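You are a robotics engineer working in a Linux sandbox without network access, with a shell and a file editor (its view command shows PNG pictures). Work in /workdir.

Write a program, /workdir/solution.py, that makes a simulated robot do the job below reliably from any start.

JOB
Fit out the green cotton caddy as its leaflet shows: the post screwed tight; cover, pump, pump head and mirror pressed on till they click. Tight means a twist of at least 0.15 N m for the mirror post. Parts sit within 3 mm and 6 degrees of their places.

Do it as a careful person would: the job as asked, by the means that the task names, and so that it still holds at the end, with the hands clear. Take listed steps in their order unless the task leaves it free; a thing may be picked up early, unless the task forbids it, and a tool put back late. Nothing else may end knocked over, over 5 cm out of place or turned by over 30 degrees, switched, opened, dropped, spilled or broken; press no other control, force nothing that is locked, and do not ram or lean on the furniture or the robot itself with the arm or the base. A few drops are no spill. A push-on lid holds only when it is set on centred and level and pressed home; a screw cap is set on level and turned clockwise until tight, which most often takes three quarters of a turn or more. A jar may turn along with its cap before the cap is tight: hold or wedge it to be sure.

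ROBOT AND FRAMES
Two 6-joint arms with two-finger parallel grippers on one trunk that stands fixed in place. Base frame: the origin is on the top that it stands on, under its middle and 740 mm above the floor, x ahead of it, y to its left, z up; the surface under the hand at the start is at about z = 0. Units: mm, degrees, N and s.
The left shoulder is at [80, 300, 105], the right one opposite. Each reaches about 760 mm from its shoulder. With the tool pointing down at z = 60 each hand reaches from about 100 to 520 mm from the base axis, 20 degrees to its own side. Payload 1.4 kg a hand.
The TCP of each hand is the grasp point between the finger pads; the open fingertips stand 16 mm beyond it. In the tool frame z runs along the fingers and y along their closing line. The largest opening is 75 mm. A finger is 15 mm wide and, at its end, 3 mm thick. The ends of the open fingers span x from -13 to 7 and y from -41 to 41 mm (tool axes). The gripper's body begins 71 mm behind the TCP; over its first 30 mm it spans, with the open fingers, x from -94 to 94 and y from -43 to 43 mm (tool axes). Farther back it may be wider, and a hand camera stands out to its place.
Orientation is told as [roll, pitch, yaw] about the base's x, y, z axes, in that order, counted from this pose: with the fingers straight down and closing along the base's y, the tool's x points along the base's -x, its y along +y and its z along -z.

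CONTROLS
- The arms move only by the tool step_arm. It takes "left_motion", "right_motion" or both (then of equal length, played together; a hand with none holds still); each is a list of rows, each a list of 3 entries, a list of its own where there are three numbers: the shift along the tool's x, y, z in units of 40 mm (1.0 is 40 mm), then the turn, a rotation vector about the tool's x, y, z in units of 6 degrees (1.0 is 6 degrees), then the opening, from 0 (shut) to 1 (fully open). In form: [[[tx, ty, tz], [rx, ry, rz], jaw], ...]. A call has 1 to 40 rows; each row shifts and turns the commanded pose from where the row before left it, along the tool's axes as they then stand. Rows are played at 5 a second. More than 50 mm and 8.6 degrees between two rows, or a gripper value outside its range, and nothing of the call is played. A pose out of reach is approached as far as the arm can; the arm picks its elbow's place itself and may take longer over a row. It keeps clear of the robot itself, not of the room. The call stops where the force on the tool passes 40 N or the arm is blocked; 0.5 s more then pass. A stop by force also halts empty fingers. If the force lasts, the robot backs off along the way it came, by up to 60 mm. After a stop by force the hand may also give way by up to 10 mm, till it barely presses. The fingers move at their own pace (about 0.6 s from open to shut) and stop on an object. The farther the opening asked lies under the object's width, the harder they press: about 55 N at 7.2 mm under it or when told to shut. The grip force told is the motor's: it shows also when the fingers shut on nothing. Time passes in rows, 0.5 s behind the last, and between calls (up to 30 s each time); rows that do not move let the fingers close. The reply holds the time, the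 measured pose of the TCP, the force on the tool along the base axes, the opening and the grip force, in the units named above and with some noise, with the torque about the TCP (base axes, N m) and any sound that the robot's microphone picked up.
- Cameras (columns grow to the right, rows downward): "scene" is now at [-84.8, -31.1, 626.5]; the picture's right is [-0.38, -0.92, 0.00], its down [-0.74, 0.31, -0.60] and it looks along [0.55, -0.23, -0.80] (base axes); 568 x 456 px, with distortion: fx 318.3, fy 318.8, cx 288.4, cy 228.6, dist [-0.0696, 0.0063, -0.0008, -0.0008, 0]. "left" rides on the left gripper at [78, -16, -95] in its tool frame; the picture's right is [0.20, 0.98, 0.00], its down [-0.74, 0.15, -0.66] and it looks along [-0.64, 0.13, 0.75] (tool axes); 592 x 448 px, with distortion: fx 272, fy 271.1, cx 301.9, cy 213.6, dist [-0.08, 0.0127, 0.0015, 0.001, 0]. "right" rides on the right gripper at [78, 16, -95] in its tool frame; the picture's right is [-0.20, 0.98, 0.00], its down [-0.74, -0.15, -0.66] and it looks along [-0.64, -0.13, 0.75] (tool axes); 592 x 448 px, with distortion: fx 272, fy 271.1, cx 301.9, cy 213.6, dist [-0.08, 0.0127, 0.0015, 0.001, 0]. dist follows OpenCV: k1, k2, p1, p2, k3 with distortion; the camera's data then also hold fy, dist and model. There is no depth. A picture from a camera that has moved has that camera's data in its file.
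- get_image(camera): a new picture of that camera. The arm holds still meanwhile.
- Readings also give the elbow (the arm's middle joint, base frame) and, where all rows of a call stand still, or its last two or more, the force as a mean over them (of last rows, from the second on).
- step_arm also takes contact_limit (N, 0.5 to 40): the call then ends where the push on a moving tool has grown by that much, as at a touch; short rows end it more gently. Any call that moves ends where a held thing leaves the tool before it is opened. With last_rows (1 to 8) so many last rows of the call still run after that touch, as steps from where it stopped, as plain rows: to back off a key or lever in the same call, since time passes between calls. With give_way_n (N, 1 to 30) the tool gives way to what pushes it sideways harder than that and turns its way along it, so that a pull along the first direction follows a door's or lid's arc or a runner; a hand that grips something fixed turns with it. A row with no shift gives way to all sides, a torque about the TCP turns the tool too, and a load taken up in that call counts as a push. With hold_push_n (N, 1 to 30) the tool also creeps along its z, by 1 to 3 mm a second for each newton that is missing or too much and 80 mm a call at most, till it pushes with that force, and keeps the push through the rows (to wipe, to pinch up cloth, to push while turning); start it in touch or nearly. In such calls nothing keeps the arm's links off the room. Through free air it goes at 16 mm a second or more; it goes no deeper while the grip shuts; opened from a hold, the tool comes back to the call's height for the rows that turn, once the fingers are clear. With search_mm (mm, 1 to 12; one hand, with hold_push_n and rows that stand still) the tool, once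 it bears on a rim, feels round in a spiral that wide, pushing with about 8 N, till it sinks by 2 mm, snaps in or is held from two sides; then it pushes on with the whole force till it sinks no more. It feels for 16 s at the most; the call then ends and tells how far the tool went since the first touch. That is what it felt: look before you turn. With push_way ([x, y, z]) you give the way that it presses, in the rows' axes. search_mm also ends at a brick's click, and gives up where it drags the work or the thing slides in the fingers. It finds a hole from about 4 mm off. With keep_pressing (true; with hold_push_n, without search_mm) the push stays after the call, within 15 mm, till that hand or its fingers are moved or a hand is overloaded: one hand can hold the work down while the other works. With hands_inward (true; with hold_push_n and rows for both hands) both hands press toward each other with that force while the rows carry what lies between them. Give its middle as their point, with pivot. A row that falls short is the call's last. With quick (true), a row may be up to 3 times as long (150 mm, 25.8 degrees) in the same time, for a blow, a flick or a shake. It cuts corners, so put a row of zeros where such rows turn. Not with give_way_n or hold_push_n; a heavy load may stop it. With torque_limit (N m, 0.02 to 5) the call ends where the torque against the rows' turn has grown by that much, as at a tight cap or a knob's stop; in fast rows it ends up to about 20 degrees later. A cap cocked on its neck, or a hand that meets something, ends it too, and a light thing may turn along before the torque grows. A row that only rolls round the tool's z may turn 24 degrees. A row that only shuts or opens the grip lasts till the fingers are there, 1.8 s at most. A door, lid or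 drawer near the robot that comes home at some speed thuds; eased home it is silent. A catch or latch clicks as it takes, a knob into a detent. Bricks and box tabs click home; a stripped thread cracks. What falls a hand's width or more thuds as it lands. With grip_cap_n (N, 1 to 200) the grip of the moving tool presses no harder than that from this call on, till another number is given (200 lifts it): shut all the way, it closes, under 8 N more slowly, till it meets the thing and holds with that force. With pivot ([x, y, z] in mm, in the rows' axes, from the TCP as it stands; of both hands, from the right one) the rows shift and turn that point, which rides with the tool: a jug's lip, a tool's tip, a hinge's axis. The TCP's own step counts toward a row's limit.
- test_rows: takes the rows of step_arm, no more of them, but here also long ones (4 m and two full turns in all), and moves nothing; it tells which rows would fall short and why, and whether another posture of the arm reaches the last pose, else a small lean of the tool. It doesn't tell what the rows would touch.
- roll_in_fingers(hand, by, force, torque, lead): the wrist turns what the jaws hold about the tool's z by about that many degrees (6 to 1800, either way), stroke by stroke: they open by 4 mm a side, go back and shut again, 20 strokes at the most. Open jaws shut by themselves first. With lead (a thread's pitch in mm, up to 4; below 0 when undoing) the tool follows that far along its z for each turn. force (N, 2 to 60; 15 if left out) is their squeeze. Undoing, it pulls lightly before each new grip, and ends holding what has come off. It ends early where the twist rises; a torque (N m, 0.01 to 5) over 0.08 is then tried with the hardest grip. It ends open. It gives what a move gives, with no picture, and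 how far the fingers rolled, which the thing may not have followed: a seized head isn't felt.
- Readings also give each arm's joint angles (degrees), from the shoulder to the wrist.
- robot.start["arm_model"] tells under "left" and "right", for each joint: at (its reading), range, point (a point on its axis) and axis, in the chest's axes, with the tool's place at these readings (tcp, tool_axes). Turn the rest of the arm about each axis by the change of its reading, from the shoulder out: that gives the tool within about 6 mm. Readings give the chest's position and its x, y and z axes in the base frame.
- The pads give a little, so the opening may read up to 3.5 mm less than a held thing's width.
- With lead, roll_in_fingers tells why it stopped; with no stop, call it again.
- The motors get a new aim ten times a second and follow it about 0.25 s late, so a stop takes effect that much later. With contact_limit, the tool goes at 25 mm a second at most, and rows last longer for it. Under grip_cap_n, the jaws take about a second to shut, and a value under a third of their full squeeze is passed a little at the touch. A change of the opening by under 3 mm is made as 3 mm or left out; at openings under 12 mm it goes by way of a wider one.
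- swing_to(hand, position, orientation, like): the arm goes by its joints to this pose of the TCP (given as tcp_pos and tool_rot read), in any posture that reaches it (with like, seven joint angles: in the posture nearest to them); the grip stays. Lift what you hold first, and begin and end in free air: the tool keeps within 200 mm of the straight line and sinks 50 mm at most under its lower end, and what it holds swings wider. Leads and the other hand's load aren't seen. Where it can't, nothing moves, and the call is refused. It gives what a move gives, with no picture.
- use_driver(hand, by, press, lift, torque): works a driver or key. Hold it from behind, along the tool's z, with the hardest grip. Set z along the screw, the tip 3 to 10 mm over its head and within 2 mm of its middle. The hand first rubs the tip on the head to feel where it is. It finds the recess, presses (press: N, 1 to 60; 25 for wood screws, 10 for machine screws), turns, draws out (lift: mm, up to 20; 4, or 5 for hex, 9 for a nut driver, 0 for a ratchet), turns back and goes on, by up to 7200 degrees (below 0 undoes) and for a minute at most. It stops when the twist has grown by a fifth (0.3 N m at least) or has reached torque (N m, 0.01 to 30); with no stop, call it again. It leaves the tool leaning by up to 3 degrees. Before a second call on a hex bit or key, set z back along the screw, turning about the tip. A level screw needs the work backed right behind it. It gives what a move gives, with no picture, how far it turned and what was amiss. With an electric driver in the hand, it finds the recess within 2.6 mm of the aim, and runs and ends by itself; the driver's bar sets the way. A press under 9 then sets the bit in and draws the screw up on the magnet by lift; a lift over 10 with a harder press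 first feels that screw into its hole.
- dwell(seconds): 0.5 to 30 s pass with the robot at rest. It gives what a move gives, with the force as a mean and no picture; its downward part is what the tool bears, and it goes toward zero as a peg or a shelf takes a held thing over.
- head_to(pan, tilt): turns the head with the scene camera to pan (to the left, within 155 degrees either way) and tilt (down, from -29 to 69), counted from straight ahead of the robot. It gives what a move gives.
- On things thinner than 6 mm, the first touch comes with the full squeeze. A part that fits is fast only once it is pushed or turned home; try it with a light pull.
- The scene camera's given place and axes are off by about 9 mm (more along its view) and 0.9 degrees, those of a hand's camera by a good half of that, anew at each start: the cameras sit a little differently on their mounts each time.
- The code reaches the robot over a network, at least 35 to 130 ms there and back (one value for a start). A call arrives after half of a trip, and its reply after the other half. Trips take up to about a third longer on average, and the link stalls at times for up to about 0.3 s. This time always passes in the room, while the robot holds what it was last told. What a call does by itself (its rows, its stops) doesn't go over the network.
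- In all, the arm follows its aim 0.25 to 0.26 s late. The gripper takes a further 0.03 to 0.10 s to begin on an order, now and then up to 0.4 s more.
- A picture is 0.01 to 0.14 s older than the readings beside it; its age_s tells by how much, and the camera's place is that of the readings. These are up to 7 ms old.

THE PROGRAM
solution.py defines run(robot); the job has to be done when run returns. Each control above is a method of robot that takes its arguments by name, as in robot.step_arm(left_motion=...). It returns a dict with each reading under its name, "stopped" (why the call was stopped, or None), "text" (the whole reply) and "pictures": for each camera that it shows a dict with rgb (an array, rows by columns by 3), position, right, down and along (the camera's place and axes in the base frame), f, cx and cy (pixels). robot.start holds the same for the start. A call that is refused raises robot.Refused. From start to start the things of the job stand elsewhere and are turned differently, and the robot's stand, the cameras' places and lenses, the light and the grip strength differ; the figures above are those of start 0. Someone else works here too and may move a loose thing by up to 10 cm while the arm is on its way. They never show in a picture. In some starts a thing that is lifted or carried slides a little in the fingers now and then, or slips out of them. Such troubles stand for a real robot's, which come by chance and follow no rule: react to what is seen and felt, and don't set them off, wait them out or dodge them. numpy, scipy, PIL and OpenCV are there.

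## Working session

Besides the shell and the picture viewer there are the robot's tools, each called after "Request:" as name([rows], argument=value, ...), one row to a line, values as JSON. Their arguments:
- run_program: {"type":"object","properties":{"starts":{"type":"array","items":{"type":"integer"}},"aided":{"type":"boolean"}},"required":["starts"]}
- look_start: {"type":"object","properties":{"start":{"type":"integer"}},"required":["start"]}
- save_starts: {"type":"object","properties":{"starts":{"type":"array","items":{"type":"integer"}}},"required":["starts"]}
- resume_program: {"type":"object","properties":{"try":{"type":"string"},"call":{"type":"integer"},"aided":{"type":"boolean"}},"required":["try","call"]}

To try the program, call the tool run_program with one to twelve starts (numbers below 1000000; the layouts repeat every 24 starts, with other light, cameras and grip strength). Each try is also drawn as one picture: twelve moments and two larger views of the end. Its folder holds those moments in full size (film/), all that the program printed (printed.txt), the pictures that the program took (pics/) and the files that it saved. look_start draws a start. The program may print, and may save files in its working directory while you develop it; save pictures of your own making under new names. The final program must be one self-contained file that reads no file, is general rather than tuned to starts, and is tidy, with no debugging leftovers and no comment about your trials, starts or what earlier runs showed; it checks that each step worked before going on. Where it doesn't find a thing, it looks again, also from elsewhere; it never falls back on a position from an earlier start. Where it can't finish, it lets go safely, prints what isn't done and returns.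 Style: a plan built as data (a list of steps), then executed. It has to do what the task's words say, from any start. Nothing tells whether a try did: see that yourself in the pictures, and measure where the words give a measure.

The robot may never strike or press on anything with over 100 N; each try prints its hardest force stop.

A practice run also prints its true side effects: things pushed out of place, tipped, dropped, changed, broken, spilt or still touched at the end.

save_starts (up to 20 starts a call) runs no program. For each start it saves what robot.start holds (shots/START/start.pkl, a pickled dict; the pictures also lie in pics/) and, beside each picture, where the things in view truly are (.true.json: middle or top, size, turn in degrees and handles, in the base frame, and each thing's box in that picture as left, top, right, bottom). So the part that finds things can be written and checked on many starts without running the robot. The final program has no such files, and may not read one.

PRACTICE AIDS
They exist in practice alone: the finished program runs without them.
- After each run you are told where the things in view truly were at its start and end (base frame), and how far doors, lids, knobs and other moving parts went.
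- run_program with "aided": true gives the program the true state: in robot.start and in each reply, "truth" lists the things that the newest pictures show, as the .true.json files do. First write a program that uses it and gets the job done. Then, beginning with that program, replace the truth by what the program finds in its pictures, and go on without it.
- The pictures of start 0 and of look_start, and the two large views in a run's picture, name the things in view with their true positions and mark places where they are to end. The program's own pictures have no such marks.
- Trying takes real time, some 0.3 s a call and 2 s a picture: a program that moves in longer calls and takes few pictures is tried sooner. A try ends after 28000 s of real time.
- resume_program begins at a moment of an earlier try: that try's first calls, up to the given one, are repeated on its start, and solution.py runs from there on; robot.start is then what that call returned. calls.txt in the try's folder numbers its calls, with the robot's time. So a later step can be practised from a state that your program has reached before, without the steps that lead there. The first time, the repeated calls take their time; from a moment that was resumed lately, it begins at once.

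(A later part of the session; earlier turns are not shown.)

```bash
cd /workdir; cat src/40_arms.py
```

```text
# ---------------------------------------------------------------- arms

DOWN = spin(1, 180)
FRICTION = np.array([.3, .65, -.5, .33, .42, .33])     # the dead band of each joint, signed as it is shaken
STIFFNESS = np.array([1.4, 1.4, 1.4, .175, .175, .175])  # N m per degree
SAG = np.array([0, .04, 0, .3, .9, .2])                # degrees per N m that the encoders miss
SETTLE = (3.6, -3.1, 2.7, -2.3, 1.9, -1.6, 1.4, -1.2, 1, -.8, .5, 0)
GENTLE = (2, -1.8, 1.6, -1.4, 1.2, -1, .8, -.5, 0)
# The usual size and spread of an arm's errors: joint zeros, its foot's pose and its camera's pose.
USUAL_ERRORS = np.r_[0, 0, 0, 1.5, 0, 0, 0, 0, -4, .15, -.8, 0, np.zeros(6)]
ERROR_SPREAD = np.r_[1, .5, .5, 2.5, 2, 2.5, 15, 15, 2.5, .25, .35, 1, 4, 4, 6, .35, .35, .35]


HAND_CORNERS = np.array([(x, y * side, z, 1) for side in (-1, 0, 1) for x, y, z in
                         ((7, 40, 16), (-13, 40, 16), (-94, 45, -60), (-94, 45, -130), (98, 34, -80), (98, 34, -125))])


def tool_pose(place, yaw, tilt=0):
    """The tool pointing down, then tilted away from its camera and turned by yaw."""
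    return pose(place) @ spin(2, yaw) @ spin(1, -tilt) @ DOWN


def camera_pose(data):
    left, _, right = np.linalg.svd(np.array([data['right'], data['down'], data['along']]).T)
    return pose(data['position'], left @ right)


class Arm:
    """One arm. Poses are true ones, as far as it is calibrated, unless they are called nominal."""

    def __init__(self, robot, side):
        self.robot, self.side, self.reply, self.opening = robot, side, robot.start, 75
        model, self.used = robot.start['arm_model'][side], [0, 1, 3, 4, 5, 6]
        points, axes, self.limits, at = (np.array(model[key])[self.used] for key in ('point', 'axis', 'range', 'at'))
        centre = points[5] + axes[5] * ((points[4] - points[5]) @ axes[5])
        links = np.diff(np.vstack([points[1:4], centre]), axis=0)
        self.foot = pose(np.r_[points[0, :2], points[1, 2]] + robot.start['chest position'])
        self.lengths = np.r_[norm(points[1, :2] - points[0, :2]), norm(links, axis=1)]
        self.bend = np.degrees(np.arccos(unit(links[0]) @ unit(links[1]))) - at[2]
        self.flange = pose(np.array(model['tool_axes']) @ (model['tcp'] - centre))
        self.signs = np.where([1, 0, 0, 0, 1, 1], np.sign(axes[0, 2]), 1)
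        self.lose_aim()
        self.mounts = [twist(inv(self.aim) @ camera_pose(robot.start['pictures'][side]))]
        self.mount = self.camera_in_hand = untwist(self.mounts[0])
        self.errors, self.clicked = USUAL_ERRORS.copy(), False

    # ---- kinematics

    def chain(self, joints):
        """The nominal frames of the shoulder, the elbow, the two bends of the wrist and the tool."""
        q, (out, upper, fore, drop) = np.moveaxis(joints, -1, 0), self.lengths
        shoulder = self.foot @ spin(2, q[0]) @ pose((out, 0, 0)) @ spin(1, q[1])
        elbow = shoulder @ pose((0, 0, upper)) @ spin(1, q[2] + self.bend)
        wrist = elbow @ pose((0, 0, fore)) @ spin(1, q[3] - self.bend)
        side = wrist @ pose((0, 0, drop)) @ spin(0, q[4] - 90)
        return shoulder, elbow, wrist, side, side @ spin(2, q[5]) @ self.flange

    def solve(self, nominal):
        """The joint angles for a nominal pose of the tool; not numbers where it is out of reach."""
        (out, upper, fore, drop), centre = self.lengths, inv(self.foot) @ nominal @ inv(self.flange)
        swing = np.degrees(np.arctan2(centre[..., 1, 3], centre[..., 0, 3]))
        m = spin(2, -swing) @ centre
        pitch = np.arctan2(m[..., 0, 2], m[..., 2, 2]) % (2 * np.pi)
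        x, z = m[..., 0, 3] - out - drop * np.sin(pitch), m[..., 2, 3] - drop * np.cos(pitch)
        cosine = (x * x + z * z - upper ** 2 - fore ** 2) / (2 * upper * fore)
        elbow = np.arccos(np.where(abs(cosine) < .98, cosine, np.nan))
        shoulder = np.arctan2(x, z) - np.arctan2(fore * np.sin(elbow), upper + fore * np.cos(elbow))
        angles = [np.radians(swing), shoulder, elbow, pitch - shoulder - elbow,
                  np.arccos(m[..., 1, 2]), np.arctan2(m[..., 1, 0], m[..., 1, 1])]
        return np.degrees(np.stack(angles, -1)) + [0, 0, -self.bend, self.bend, 0, 0]

    def torques(self, joints, point, force):
        """The joint torques (N m) of a force on the hand at this point."""
        shoulder, elbow, wrist, side, tool = self.chain(joints)
        hinges = ((self.foot + 0 * tool, 2), (shoulder, 1), (elbow, 1), (wrist, 1), (side, 0), (side, 2))
        return np.stack([(np.cross(point - frame[..., :3, 3], force) * frame[..., :3, axis]).sum(-1)
                         for frame, axis in hinges], -1) / 1000

    def sag(self, joints):
        frames = self.chain(joints)
        at = [frame[..., :3, 3] for frame in frames[:4]] + [(frames[4] @ [-40, 0, -85, 1])[..., :3]]
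        masses = (((at[0] + at[1]) / 2, 1.4), ((at[1] + at[2]) / 2, 1), ((at[2] + at[3]) / 2, .45), (at[3], .4),
                  (at[4], .7))
        return SAG * sum(self.torques(joints, point, [0, 0, -9.81 * mass]) * (np.arange(6) <= link + 1)
                         for link, (point, mass) in enumerate(masses))

    def foot_error(self, errors):
        return self.foot @ untwist(errors[6:12]) @ inv(self.foot)

    def camera_at(self, joints, errors=None):
        errors = self.errors if errors is None else errors
        nominal = self.chain(joints + errors[:6] + self.sag(joints))[-1]
        return self.foot_error(errors) @ nominal @ self.mount @ untwist(errors[12:])

    def tool_at(self, joints):
        return self.camera_at(joints) @ inv(self.camera_in_hand)

    def joints_for(self, tool):
        camera = inv(self.foot_error(self.errors)) @ tool @ self.camera_in_hand
        joints = self.solve(camera @ inv(self.mount @ untwist(self.errors[12:]))) - self.errors[:6]
        return joints - self.sag(joints)

    def margin(self, joints):
        """How many degrees the joints are from their limits; below zero where the pose cannot be had."""
        room = np.minimum(joints - self.limits[:, 0], self.limits[:, 1] - joints).min(-1)
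        shoulder, *_, tool = self.chain(joints)
        for link, length, radius in ((self.foot, (-105, 0), 60), (shoulder, (0, 260), 36)):
            corners = np.swapaxes(inv(np.nan_to_num(link) + 1e-9 * np.eye(4)) @ tool @ HAND_CORNERS.T, -1, -2)[..., :3]
            corners[..., 2] -= np.clip(corners[..., 2], *length)
            room = np.minimum(room, (norm(corners, axis=-1).min(-1) - radius) / 3)
        return np.nan_to_num(room, nan=-99)

    def calibrate(self, sights, caddy):
        """Fits the arm's errors to sights of the caddy (joints, its pose in the camera); gives each one's misfit."""
        joints, seen = (np.array(column) for column in zip(*sights))

        def misfits(scaled):
            cameras = self.camera_at(joints, USUAL_ERRORS + scaled * ERROR_SPREAD)
            return twist(inv(caddy) @ cameras @ seen) * [1, 1, 1, 2, 3, 3]

        def residuals(scaled):
            off = misfits(scaled) / .5
            return np.r_[(off / (1 + (off ** 2).mean(1, keepdims=True) / 9) ** .25).ravel(), scaled]

        best = least_squares(residuals, (self.errors - USUAL_ERRORS) / ERROR_SPREAD, max_nfev=15).x
        self.errors = USUAL_ERRORS + best * ERROR_SPREAD
        self.camera_in_hand = self.mount @ untwist(self.errors[12:])
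        return norm(misfits(best), axis=1)

    # ---- readings

    def reading(self, name):
        return np.array(self.reply[self.side + '_' + name])

    def joints(self):
        turn = Rotation.from_euler('xyz', self.reading('tool_rot'), degrees=True).as_matrix()
        middle = np.array([0, 0, 0, 0, 90, 0])
        angles = middle + self.signs * (self.reading('joint angles')[self.used] - middle)
        return (self.solve(pose(self.reading('tcp_pos'), turn) @ DOWN) + angles) / 2

    def tool(self):
        return self.tool_at(self.joints())

    def look(self):
        """A picture of the hand's camera, with the joint angles and the tool's pose that go with it."""
        data = self.robot.get_image(camera=self.side)['pictures'][self.side]
        joints = self.solve(camera_pose(data) @ inv(self.mount))
        picture = Picture(data, self.camera_at(joints))
        picture.joints, picture.tool = joints, self.tool_at(joints)
        picture.blockers = hand_shape(float(self.reading('width'))).planes @ inv(picture.tool)
        return picture

    # ---- motion

    def rows(self, path):
        """The rows that lead the aim through these joint angles, and where it then is."""
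        rows, aim = [], self.aim
        for goal in self.chain(np.array(path))[-1]:
            for step in between(aim, goal, 48, 8.4):
                shift = twist(inv(aim) @ step)
                rows.append([list(shift[:3] / 40), list(shift[3:] / 6), self.opening / 75])
                aim = step
        return rows, aim

    def send(self, rows, **options):
        self.reply = self.robot.step_arm(**{self.side + '_motion': rows}, **options)
        self.clicked |= 'heard: snap' in self.reply['text']
        return self.reply

    def play(self, path, extra=0, **options):
        """Plays a path of joint angles, with the aim led by extra; tells whether it was played to its end."""
        if not np.isfinite(path).all():
            raise Trouble('a pose is out of reach')
        rows, self.aim = self.rows(path + extra)
        self.target = path[-1]
        for first in range(0, len(rows), 40):
            if self.send(rows[first:first + 40], **options)['stopped']:
                self.lose_aim()
                return False
        return True

    def lose_aim(self):
        self.target = self.joints()
        self.aim, self.aim_known = self.chain(self.target)[-1], False

    def line(self, goal, step=20):
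        """The joint angles on the straight way to a pose of the tool."""
        return self.joints_for(np.array(between(self.tool_at(self.target), goal, step)))

    def bends(self, joints, point, force=(0, 0, -1)):
        """How far the aim must lead the joints for the hand to exert this force through this point."""
        return self.torques(joints + self.errors[:6], moved(inv(self.foot_error(self.errors)), point), force) / STIFFNESS

    def follow(self, path, extra=0, **options):
        """Plays a path closely, leading each joint by its friction."""
        lead, leads = np.zeros(6), []
        for change in np.diff(np.vstack([self.joints(), path]), axis=0):
            lead = np.clip(lead + 4 * change * abs(FRICTION), -.9 * abs(FRICTION), .9 * abs(FRICTION))
            leads.append(lead)
        return self.play(path, extra + np.array(leads), **options)

    def slide(self, goal, step=6, **options):
        return self.follow(self.line(goal, step), **options)

    def push(self, point, forces):
        """Stays where it is and presses down through this point with one force after the other."""
        path = np.tile(self.target, (len(forces), 1))
        shakes = np.r_[np.resize([.8, -.8], len(forces) - 1), 0]
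        return self.play(path, np.outer(forces, self.bends(self.target, point)) + np.outer(shakes, FRICTION))

    def settle(self, goal, shakes=SETTLE, within=.7):
        """Comes to rest at a pose in free air, with a dying shake that works off the joints' friction."""
        for _ in range(3):
            path = self.line(goal)
            whole = self.play(np.vstack([path[:-1], np.tile(path[-1], (len(shakes), 1))]),
                              np.outer(np.r_[np.zeros(len(path) - 1), shakes], FRICTION))
            off = twist(inv(goal) @ self.tool())
            if whole and norm(off[:3]) < within and norm(off[3:]) < .5:
                self.aim_known = True
                return
            share = .5 if self.aim_known and norm(off[:3]) < 2 else 1
            self.aim, self.aim_known = self.chain(path[-1] + share * (self.joints() - path[-1]))[-1], whole
        if norm(off[:3]) > 3:
            raise Trouble('the %s arm does not get to its pose' % self.side)

    def grip(self, opening, force=200):
        """Moves the fingers and gives the width at which they stop."""
        self.opening = min(75, opening)
        self.send([[[0, 0, 0], [0, 0, 0], self.opening / 75]] * 3, grip_cap_n=force)
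        return float(self.reading('width'))
```

```bash
cd /workdir; cat src/50_room.py src/55_choice.py src/60_setup.py
```

```text
# ---------------------------------------------------------------- the room

LEAFLETS = Solid((0, 50, 700, 1, 575, 0), (300, 50, 700, 1, 755, 0), 'white')
FAR = 60


def kind(name):
    return name.split()[0]


def body_points(side):
    """Points on the gripper's body and on its camera, in the tool's frame."""
    lens = (80, 16 if side == 'right' else -16)
    solids = (block(-135, -58, 50, 45, 'black', at=(-43, 0)), block(-135, -104, 45, 25, 'black', at=(50, 0)),
              block(-116, -78, 19, 19, 'black', 8, lens))
    return np.vstack([np.vstack([s.skin(9)[:, :3], s.ring(1, 6)[0]]) for s in solids])


BODIES = {side: body_points(side) for side in ('left', 'right')}
FINGERS = np.vstack([hand_shape(1).hull[::2], [[x, y, 16] for x in (-6, 0, 6.7) for y in (-3.5, -.5, .5, 3.5)]])


def hand_points(arm, opening):
    fingers = FINGERS + np.sign(FINGERS) * [0, (opening - 1) / 2, 0]
    return np.vstack([fingers[::-1], BODIES[arm.side][::2]])


class Room:
    """Where the things are believed to be, and how an arm gets about among them."""

    def __init__(self):
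        self.poses = {}

    def blockers(self, without=()):
        return np.vstack([np.zeros((0, 26, 4))] + [SHAPES[kind(name)].opaque @ inv(frame)
                                                   for name, frame in self.poses.items() if name not in without])

    def distances(self, points, without=()):
        """How far each point is from the nearest thing, up to FAR."""
        points = np.c_[points, np.ones(len(points))]
        result = np.minimum(FAR, (points @ LEAFLETS.planes.T).max(1))
        for name, frame in self.poses.items():
            if name not in without:
                shape, local = SHAPES[kind(name)], points @ inv(frame).T
                near = (norm(local[:, :2], axis=1) < shape.radius + FAR) & (local[:, 2] < shape.height + FAR)
                for planes in shape.planes:
                    result[near] = np.minimum(result[near], (local[near] @ planes.T).max(1, initial=-FAR))
        return result

    def clearance(self, arm, joints, points, without=()):
        """The least room round these points of the tool's frame, and round the arm, over a path of joint angles."""
        if arm.margin(joints).min() < 1.5:
            return -FAR
        tools, (_, elbow, wrist, side, _) = arm.tool_at(joints), arm.chain(joints)
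        hand = (points @ tools[:, :3, :3].transpose(0, 2, 1) + tools[:, None, :3, 3]).reshape(-1, 3)
        links = np.vstack([(elbow + k * (wrist - elbow))[:, :3, 3] for k in np.linspace(0, 1, 7)] + [side[:, :3, 3]])
        return min(self.distances(hand, without).min(), 2 * (self.distances(links, without).min() - 40))

    def route(self, arm, goal, load=None, without=(), wanted=16):
        """The legs of a low, free way to a pose of the tool: up, across and down. load holds the points carried."""
        start = arm.tool_at(arm.target)
        points = np.vstack([hand_points(arm, float(arm.reading('width')))] + [load] * (load is not None))
        ends = [self.clearance(arm, arm.joints_for(end)[None], points, without) for end in (start, goal)]
        best = (-FAR, None)
        for height in np.arange(min(start[2, 3], goal[2, 3]), 300, 15):
            up, down = (self.ascent(arm, end, height) for end in (start, goal))
            if up is None or down is None:
                break
            upright = min(wanted + 2 + self.clearance(arm, leg, points, without) - min(6, end)
                          for leg, end in zip((up, down), ends))
            for pull in (0, 15):
                across = self.sweep(arm, up[-1], down[-1], pull)
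                floor = min((points @ tool[2, :3]).min() + tool[2, 3] for tool in arm.tool_at(across))
                room = min(self.clearance(arm, across, points, without), floor + 4, upright)
                if room > best[0]:
                    best = (room, [leg for leg in (up[1:], across[1:], down[-2::-1]) if len(leg)])
                if room >= wanted:
                    return best[1]
        if best[0] < 6:
            raise Trouble('there is no free way for the %s hand' % arm.side)
        return best[1]

    @staticmethod
    def ascent(arm, start, height):
        """Joint angles that take the tool up to this height; it tilts outward where the arm needs that."""
        path, tilt = [arm.joints_for(start)], 0
        outward = unit(start[:3, 3] - arm.foot[:3, 3])
        axis = unit(np.cross(outward, [0, 0, 1]))
        for lift in np.linspace(0, height - start[2, 3], 2 + max(0, int((height - start[2, 3]) / 20)))[1:]:
            while lift > 0:
                joints = arm.joints_for(pose(start[:3, 3] + [0, 0, lift], axis * tilt) @ pose(turn=start[:3, :3]))
                if arm.margin(joints) >= 2.5:
                    path.append(joints)
                    break
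                tilt += 2
                if tilt > 30:
                    return None

    @staticmethod
    def sweep(arm, start, end, pull):
        """Joint angles from start to end; pull draws the arm in and up on the way."""
        ends = arm.tool_at(np.array([start, end]))
        count = 2 + int(max(norm(ends[1, :3, 3] - ends[0, :3, 3]) / 25, abs(end - start).max() / 6))
        share = np.linspace(0, 1, count)[:, None]
        return start + share * (end - start) + np.sin(np.pi * share) * [0, -pull, .6 * pull, 0, 0, 0]


# ---------------------------------------------------------------- choosing a grasp

Choice = namedtuple('Choice', 'cost arm grasp release')
SPARE = 12      # how much wider than a part the fingers open


def grip_pose(grip, turn, tilt):
    """The tool's pose in a part's frame."""
    return tool_pose((0, 0, grip.height), turn, tilt) @ pose((0, 0, -grip.depth))


def best_turn(room, arm, grip, tilt, frame, lift, spare, without, swing=0):
    """The cheapest way to have the hand on a part at this pose, and lift it: the cost and the tool's pose there."""
    offset = frame[:3, 3] - arm.foot[:3, 3]
    outward = np.degrees(np.arctan2(offset[1], offset[0])) - heading(frame)
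    turns = outward + np.arange(-105, 106, 15) if grip.turns is None else grip.turns
    points, options = hand_points(arm, grip.width + spare), [(np.inf, None)]
    for turn in sorted(turns, key=lambda t: abs(wrap(t - outward - swing))):
        cost = (wrap(turn - outward - swing) / 60) ** 2
        if cost < min(option[0] for option in options):
            tool = frame @ grip_pose(grip, turn, tilt)
            joints = arm.joints_for(np.array([raised(tool, height) for height in np.linspace(0, lift, 3)]))
            margin = arm.margin(joints).min()
            if margin > 2.5:
                wide = room.clearance(arm, joints, points[len(FINGERS):], without) / 2
                gap = min(wide, room.clearance(arm, joints, points[:len(FINGERS)], without))
                if gap > .3:
                    options.append((cost + max(0, 12 / (gap + 1) - 1) + max(0, 7 - margin) / 4, tool))
    return min(options, key=lambda option: option[0])


def choose(room, arms, name, seat, entry):
    """The arm and the tool's poses in the part's frame for taking it and for setting it on the seat, or None."""
    grip, frame, choices = GRIPS[kind(name)], room.poses[name], []
    lift = RACK_TOP - frame[2, 3] + 15 if frame[2, 3] > 2 else 30
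    for arm, tilt in product(arms, grip.tilts):
        reach = max(norm((end[:3, 3] - arm.foot[:3, 3])[:2]) for end in (frame, seat))
        cost = abs(tilt - 8) / 12 + reach / 200
        if cost < min([choice.cost for choice in choices], default=np.inf):
            taking, grasp = best_turn(room, arm, grip, tilt, frame, lift, SPARE, [name])
            if grasp is not None:
                setting, release = best_turn(room, arm, grip, tilt, seat, entry + 14, 7, [name], 75 * (name == 'post'))
                if release is not None:
                    choices.append(Choice(cost + taking + setting, arm, inv(frame) @ grasp, inv(seat) @ release))
    return min(choices, key=lambda choice: choice.cost, default=None)


# ---------------------------------------------------------------- getting ready

WORK_AREA = (110, 570, -470, 300)
PARKS = {'left': tool_pose((195, 490, 220), 50, 25), 'right': tool_pose((195, -490, 220), -50, 25)}


def sight_caddy(picture):
    """The caddy's pose from the green patch that it makes on the table, or None."""
    x0, x1, y0, y1 = WORK_AREA
    spots = np.moveaxis(np.mgrid[x0 - 60:x1:2, y0:y1:2, 17:18], 0, -1)[:, :, 0]
    green = (sample(picture.map('green', 1), picture.project(spots)) > .5).astype(np.uint8)
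    count, labels, stats, _ = cv2.connectedComponentsWithStats(green)
    if count < 2:
        return None
    patch = spots[labels == 1 + np.argmax(stats[1:, cv2.CC_STAT_AREA])][:, :2]
    middle, (wide, high), angle = cv2.minAreaRect(patch.astype(np.float32))
    fits = [Fit([picture], SHAPES['caddy'], pose((*middle, 0), (0, 0, angle + 90 * (wide < high) + turn)),
                [6, 6, 8, .5, .5, 2]).search().refine() for turn in (0, 180)]
    best = max(fits, key=lambda match: match.edges)
    return best.pose if best.edges > .45 and best.colour > .6 else None


def flattened(frame, level=0):
    return pose((*frame[:2, 3], level), (0, 0, heading(frame)))


def caddy_views(arm, room, count):
    """Varied poses of the tool from which its camera sees the whole caddy, in an order that is short to go through."""
    caddy, random = room.poses['caddy'], np.random.default_rng(1)
    points = hand_points(arm, 75)[::2]
    places = random.uniform([150, -220, 120], [460, 220, 200], (6000, 3)) + [0, caddy[1, 3], 0]
    offsets = places - arm.foot[:3, 3]
    roll, tilt, yaw = random.uniform([-18, 0, -95], [18, 38, 95], (len(places), 3)).T
    tools = (pose(places) @ spin(2, np.degrees(np.arctan2(offsets[:, 1], offsets[:, 0]))) @ spin(0, roll)
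             @ spin(1, -tilt) @ spin(2, yaw) @ DOWN)
    joints = arm.joints_for(tools)
    ends = inv(tools @ arm.camera_in_hand) @ caddy @ np.array([[-120, 0, 17, 1], [120, 0, 17, 1]]).T
    x, y = ends[:, 0] / ends[:, 2], ends[:, 1] / ends[:, 2]
    good = ((ends[:, 2] > 50) & (norm(ends[:, :3], axis=1) < 400) & (abs(x) < .95) & (y > -.7) & (y < .1)).all(1)
    joints = joints[good & (arm.margin(joints) > 6) & (norm(offsets[:, :2], axis=1) > 200)][:150]
    joints = np.array([q for q in joints if room.clearance(arm, q[None], points) > 38])
    if len(joints) < count:
        raise Trouble('the %s hand has no view of the caddy' % arm.side)
    chosen, weights = [joints[np.argmin(norm(joints - np.median(joints, 0), axis=1))]], [1, 1, 1, 1, 1.5, .5]
    while len(chosen) < count:
        chosen.append(joints[np.argmax(norm((joints[:, None] - chosen) * weights, axis=2).min(1))])
    tour = [chosen.pop(0)]
    while chosen:
        tour.append(chosen.pop(int(np.argmin(abs(chosen - tour[-1]).max(1)))))
    return arm.tool_at(np.array(tour))
```

```bash
cd /workdir; cat src/70_job.py
```

```text
# ---------------------------------------------------------------- the job

class Job:
    def __init__(self, robot):
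        self.robot, self.room = robot, Room()
        self.arms = {side: Arm(robot, side) for side in ('right', 'left')}
        self.scene_error, self.fitted = np.eye(4), []

    def overview(self):
        data = self.robot.get_image(camera='scene')['pictures']['scene']
        return Picture(data, self.scene_error @ camera_pose(data))

    def travel(self, arm, goal, load=None, without=(), wanted=16):
        for leg in self.room.route(arm, goal, load, without, wanted):
            if not arm.play(leg):
                raise Trouble('the %s arm was stopped on its way' % arm.side)

    def park(self, arm):
        self.travel(arm, PARKS[arm.side], wanted=25)

    def stand_clear(self):
        """Lifts both hands from wherever they start and swings them out of the scene camera's way."""
        for arm in self.arms.values():
            start = arm.tool()
            lifted = tool_pose(start[:3, 3] + [20, 0, 85], heading(start @ DOWN), 25)
            arm.play(arm.line(raised(start, 15)))
            arm.play(arm.line(lifted))
            arm.play(Room.sweep(arm, arm.joints_for(lifted), arm.joints_for(PARKS[arm.side]), 0))
        self.robot.head_to(pan=-10, tilt=52)

    def find_caddy(self):
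        picture = self.overview()
        found = sight_caddy(picture)
        if found is None:
            raise Trouble('the caddy is not to be seen')
        self.room.poses['caddy'] = flattened(found)
        self.scene_error = self.room.poses['caddy'] @ inv(found) @ self.scene_error

    def calibrate(self, arm):
        caddy, sights, pictures = self.room.poses['caddy'], [], []
        for tool in caddy_views(arm, self.room, 10):
            self.travel(arm, tool, wanted=20 if sights else 35)
            arm.settle(tool, within=2)
            picture = arm.look()
            arm.mounts.append(twist(inv(arm.chain(arm.joints())[-1]) @ camera_pose(picture.data)))
            picture.blockers = np.vstack([picture.blockers, self.room.blockers(['caddy'])])
            guess = caddy
            for spread in ([8, 8, 8, 3, 3, 3],) * (2 if len(sights) < 3 else 0) + ([4, 4, 4, 1.5, 1.5, 1.5],):
                match = Fit([picture], SHAPES['caddy'], guess, spread, picture.camera).search().refine()
                guess = match.pose
            if match.edges > .6 and match.seen > 150:
                pictures.append(picture)
                sights.append((picture.joints, inv(picture.camera) @ match.pose))
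                arm.calibrate(sights, caddy)
        arm.mount = untwist(np.mean(arm.mounts, 0))
        sights = [(arm.solve(camera_pose(p.data) @ inv(arm.mount)), seen) for p, (_, seen) in zip(pictures, sights)]
        misfits = arm.calibrate(sights, caddy)
        still = Picture(dict(picture.data, rgb=np.mean([p.data['rgb'] for p in pictures], 0)), np.eye(4), picture.gain)
        fingers = Fit([still], hand_shape(75), inv(arm.camera_in_hand),
                      [1.5, 1.5, 2, .1, .1, .1], floor=-999).search().refine()
        arm.camera_in_hand = inv(fingers.pose)
        self.park(arm)
        return misfits


    # ---- measuring

    def look(self, arm, without=()):
        picture = arm.look()
        picture.fingers = picture.blockers
        return picture

    def measure(self, picture, name, spread, guess=None, about=None, also=None, search=True):
        """Fits a thing to a hand's picture, minding what stands in front of it."""
        guess = self.room.poses[name] if guess is None else guess
        picture.blockers = np.vstack([picture.fingers, self.room.blockers([name])] + [also] * (also is not None))
        fit = Fit([picture], SHAPES[kind(name)], guess, spread, about)
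        return (fit.search() if search else fit).refine()

    def move_caddy(self, frame):
        change = frame @ inv(self.room.poses['caddy'])
        for name in ['caddy'] + self.fitted:
            self.room.poses[name] = change @ self.room.poses[name]

    def follow_caddy(self, picture, near, also=None):
        match = self.measure(picture, 'caddy', [3, 3, .8, .2, .2, 1], about=near, also=also)
        log('  caddy', twist(inv(self.room.poses['caddy']) @ match.pose), np.round(match[1:], 2).tolist())
        if match.edges < .3 or match.seen < 40:
            raise Trouble('the caddy is not where it was')
        self.move_caddy(match.pose)

    def follow_part(self, picture, name, width):
        racked, flat = self.room.poses[name][2, 3] > 2, GRIPS[kind(name)].turns is not None
        spread = [width, width, .5, .1, .1, 6 * flat]
        if racked and name in ('brush', 'spatula'):
            spread[3:5] = 4, 4
        match = self.measure(picture, name, spread)
        log('  part', twist(inv(self.room.poses[name]) @ match.pose), np.round(match[1:], 2).tolist())
        if match.edges < .25:
            raise Trouble('the %s is not where it was' % name)
        self.room.poses[name] = match.pose

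    def in_hand(self, picture, name, held):
        about = picture.tool @ pose((0, 0, GRIPS[kind(name)].depth))
        match = self.measure(picture, name, [1.5, .7, 2, 1, 3, 1], picture.tool @ held, about)
        log('  held', twist(inv(about) @ match.pose @ inv(held) @ inv(picture.tool) @ about), np.round(match[1:], 2).tolist())
        if match.edges < .3:
            raise Trouble('the %s is not in the hand as it should be' % name)
        return inv(picture.tool) @ match.pose

    # ---- handling

    def seat(self, step):
        return pose(moved(self.room.poses[step.host], step.seat), (0, 0, heading(self.room.poses['caddy'])))

    def fetch(self, step, choice):
        name, arm, grip = step.part, choice.arm, GRIPS[kind(step.part)]
        for other in self.arms.values():
            if other is not arm and norm(other.tool()[:3, 3] - PARKS[other.side][:3, 3]) > 50:
                self.park(other)
        arm.grip(grip.width + SPARE)
        above = SHAPES[kind(name)].height - grip.height + 25
        while arm.margin(arm.joints_for(raised(self.room.poses[name] @ choice.grasp, above))) < 2.5:
            above -= 3
        self.travel(arm, raised(self.room.poses[name] @ choice.grasp, above))
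        self.follow_part(self.look(arm), name, 5)
        arm.slide(raised(self.room.poses[name] @ choice.grasp, above - 8))
        self.follow_part(self.look(arm), name, 2)
        arm.slide(self.room.poses[name] @ choice.grasp)
        picture = self.look(arm)
        self.follow_part(picture, name, 1.5)
        held = inv(picture.tool) @ self.room.poses[name]
        log('  grasp off', twist(inv(choice.grasp) @ inv(held)))
        held = pose((0, -(held @ [0, 0, grip.height, 1])[1], 0)) @ held
        arm.grip(0, grip.force)
        width = arm.grip(0, grip.force)
        log('  width', width, arm.reading('grip_force'))
        rest = self.room.poses.pop(name)
        arm.slide(raised(arm.tool_at(arm.target), RACK_TOP - rest[2, 3] + 12 if rest[2, 3] > 2 else 20), 10)
        return self.in_hand(self.look(arm), name, held)

    def follow_host(self, picture, step, also, width):
        seat = self.seat(step)
        if step.host == 'caddy':
            return self.follow_caddy(picture, seat, also)
        match = self.measure(picture, step.host, [width, width, .4, .5, .5, 1], about=seat, also=also)
        log('  host', twist(inv(seat) @ match.pose @ inv(self.room.poses[step.host]) @ seat), np.round(match[1:], 2).tolist())
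        if match.edges > .35 and match.seen > 20:
            self.room.poses[step.host] = match.pose
        elif width > 2:
            raise Trouble('the %s is not where it was' % step.host)

    def line_up(self, step, choice, held, first=False):
        """Looks at the held part and its seat; gives its pose in the hand, the tool's pose that seats it, and its offset."""
        picture = self.look(choice.arm)
        held = self.in_hand(picture, step.part, held)
        also = SHAPES[kind(step.part)].opaque @ inv(picture.tool @ held)
        self.follow_host(picture, step, also, 3 if first else 1.5)
        seat = self.seat(step)
        return held, seat @ choice.release @ inv(held @ choice.grasp), (picture.tool @ held - seat)[:3, 3]

    def insert(self, step, choice, held):
        """Leads the held part past each rim, feeling for the way in; gives its pose in the hand and the tool's goal."""
        arm = choice.arm
        goal = self.seat(step) @ choice.release @ inv(held @ choice.grasp)
        self.travel(arm, raised(goal, step.rims[0] + 16), moved(held, SHAPES[kind(step.part)].hull), wanted=12)
        held, goal, off = self.line_up(step, choice, held, True)
        bias = np.zeros(3)
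        for rim in step.rims:
            arm.slide(pose(bias + [0, 0, rim + 4]) @ goal, 4)
            for attempt in range(12):
                aimed = goal
                held, goal, off = self.line_up(step, choice, held)
                log('  at', rim, attempt, off, 'bias', bias, arm.reading('ft_force'))
                if off[2] < rim - 2.5:
                    break
                late = (arm.tool() @ held - aimed @ held)[:3, 3]
                bias[:2] = np.clip(bias[:2] - .6 * late[:2], -2, 2)
                heights = [rim + 3, rim + 3, rim + 1, rim - 1, rim - 3, rim - 5, rim - 7]
                tools = [raised(arm.tool(), max(0, rim + 2 - off[2]))] + [pose(bias + [0, 0, z]) @ goal for z in heights]
                arm.follow(arm.joints_for(np.array(tools)))
            else:
                raise Trouble('the %s does not go in' % step.part)
        return held, goal

    def set_down(self, step, choice, held):
        arm = choice.arm
        arm.clicked = False
        held, goal = self.insert(step, choice, held)
        point = self.seat(step)[:3, 3]
        arm.slide(raised(goal, step.rims[0] - 14 if step.finish == 'slide' else 0), 4)
        log('  down', (arm.tool() @ held)[:3, 3] - point, arm.reading('ft_force'))
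        for force in {'press': (8, 12, 16, 20, 25, 30, 35), 'set': (3,), 'screw': (), 'slide': ()}[step.finish]:
            arm.push(point, [force] * 3)
            log('  push', force, (arm.tool() @ held)[:3, 3] - point, arm.reading('ft_force'))
            if arm.clicked:
                break
        arm.push(point, [0] * 2)
        log('  low', self.line_up(step, choice, held)[2])
        if step.finish == 'screw':
            self.screw(step, arm)
        arm.play(arm.joints()[None])
        arm.grip(GRIPS[kind(step.part)].width + 7)
        self.room.poses[step.part] = self.seat(step) @ choice.release @ inv(choice.grasp)
        self.fitted.append(step.part)
        lift = SHAPES[kind(step.part)].height - GRIPS[kind(step.part)].height + 25
        while arm.margin(arm.joints_for(raised(arm.tool(), lift))) < 2.5 and lift > 5:
            lift -= 3
        arm.slide(raised(arm.tool(), lift), 8)
        picture = self.look(arm)
        if step.host == 'caddy':
            self.follow_caddy(picture, self.seat(step))
        match = self.measure(picture, step.part, [1, 1, 3, 1.5, 1.5, 1])
        log('  seated', twist(inv(self.room.poses[step.part]) @ match.pose), np.round(match[1:], 2).tolist())

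    def hold_caddy(self, arm):
        """Sets the shut fingers into the caddy's far well and presses on its floor."""
        spot = (self.room.poses['caddy'] @ pose((-100, 0, 4)))[:3, 3]
        offset = spot - arm.foot[:3, 3]
        for tilt in (30, 25, 20, 15, 10, 5):
            tool = tool_pose(spot, np.degrees(np.arctan2(offset[1], offset[0])), tilt) @ pose((-3, 0, -16))
            if arm.margin(arm.joints_for(tool)) > 4:
                break
        arm.grip(0, 20)
        self.travel(arm, raised(tool, 30))
        arm.slide(tool)
        arm.push(spot, [4, 8, 10, 10])
        log('  holding', tilt, arm.reading('ft_force'))
        return tool

    def stroke(self, arm, foot, way):
        """The joint angles that turn the tool round the upright through this point, as far as the arm can."""
        level = tool_pose((*foot[:2], arm.tool()[2, 3]), heading(arm.tool() @ DOWN))
        path = arm.joints_for(level @ spin(2, way * np.arange(0, 250, 6)))
        return path[:np.argmax(np.r_[arm.margin(path), 0][1:] < 4) + 1]

    def screw(self, step, arm):
        """Turns the post clockwise, stroke by stroke, until the wrist bends under the twist."""
        other = self.arms['left']
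        holding = self.hold_caddy(other)
        foot = self.seat(step)[:3, 3]
        for number in range(14):
            path = self.stroke(arm, foot, 1)
            for part in np.array_split(path, 1 + len(path) // 11):
                part = np.vstack([part, part[-1:]])
                arm.follow(part, 3 * arm.bends(part, foot))
                bend = (arm.target - arm.joints())[5] * STIFFNESS[5]
                log('  turn', number, 'z', round(arm.tool()[2, 3], 1), 'twist', round(bend, 2), arm.reading('ft_torque') * 100)
                if bend > .24:
                    other.slide(raised(holding, 40))
                    return
            arm.play(arm.joints()[None])
            arm.grip(40)
            arm.follow(self.stroke(arm, foot, -1))
            arm.settle(arm.tool_at(arm.target), GENTLE, 2)
            arm.grip(0, 45)
            arm.grip(0, 45)
        raise Trouble('the post does not get tight')

    def do(self, step):
        short = step.rims[0] - 14 if step.finish == 'slide' else 0
        choice = choose(self.room, self.arms.values(), step.part, raised(self.seat(step), short), step.rims[0] - short)
        if choice is None:
            raise Trouble('no hand can bring the %s to its place' % step.part)
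        log('STEP', step.part, choice.arm.side, 'tilt', round(lean(choice.grasp @ DOWN)), 'cost', round(choice.cost, 1))
        self.set_down(step, choice, self.fetch(step, choice))
```

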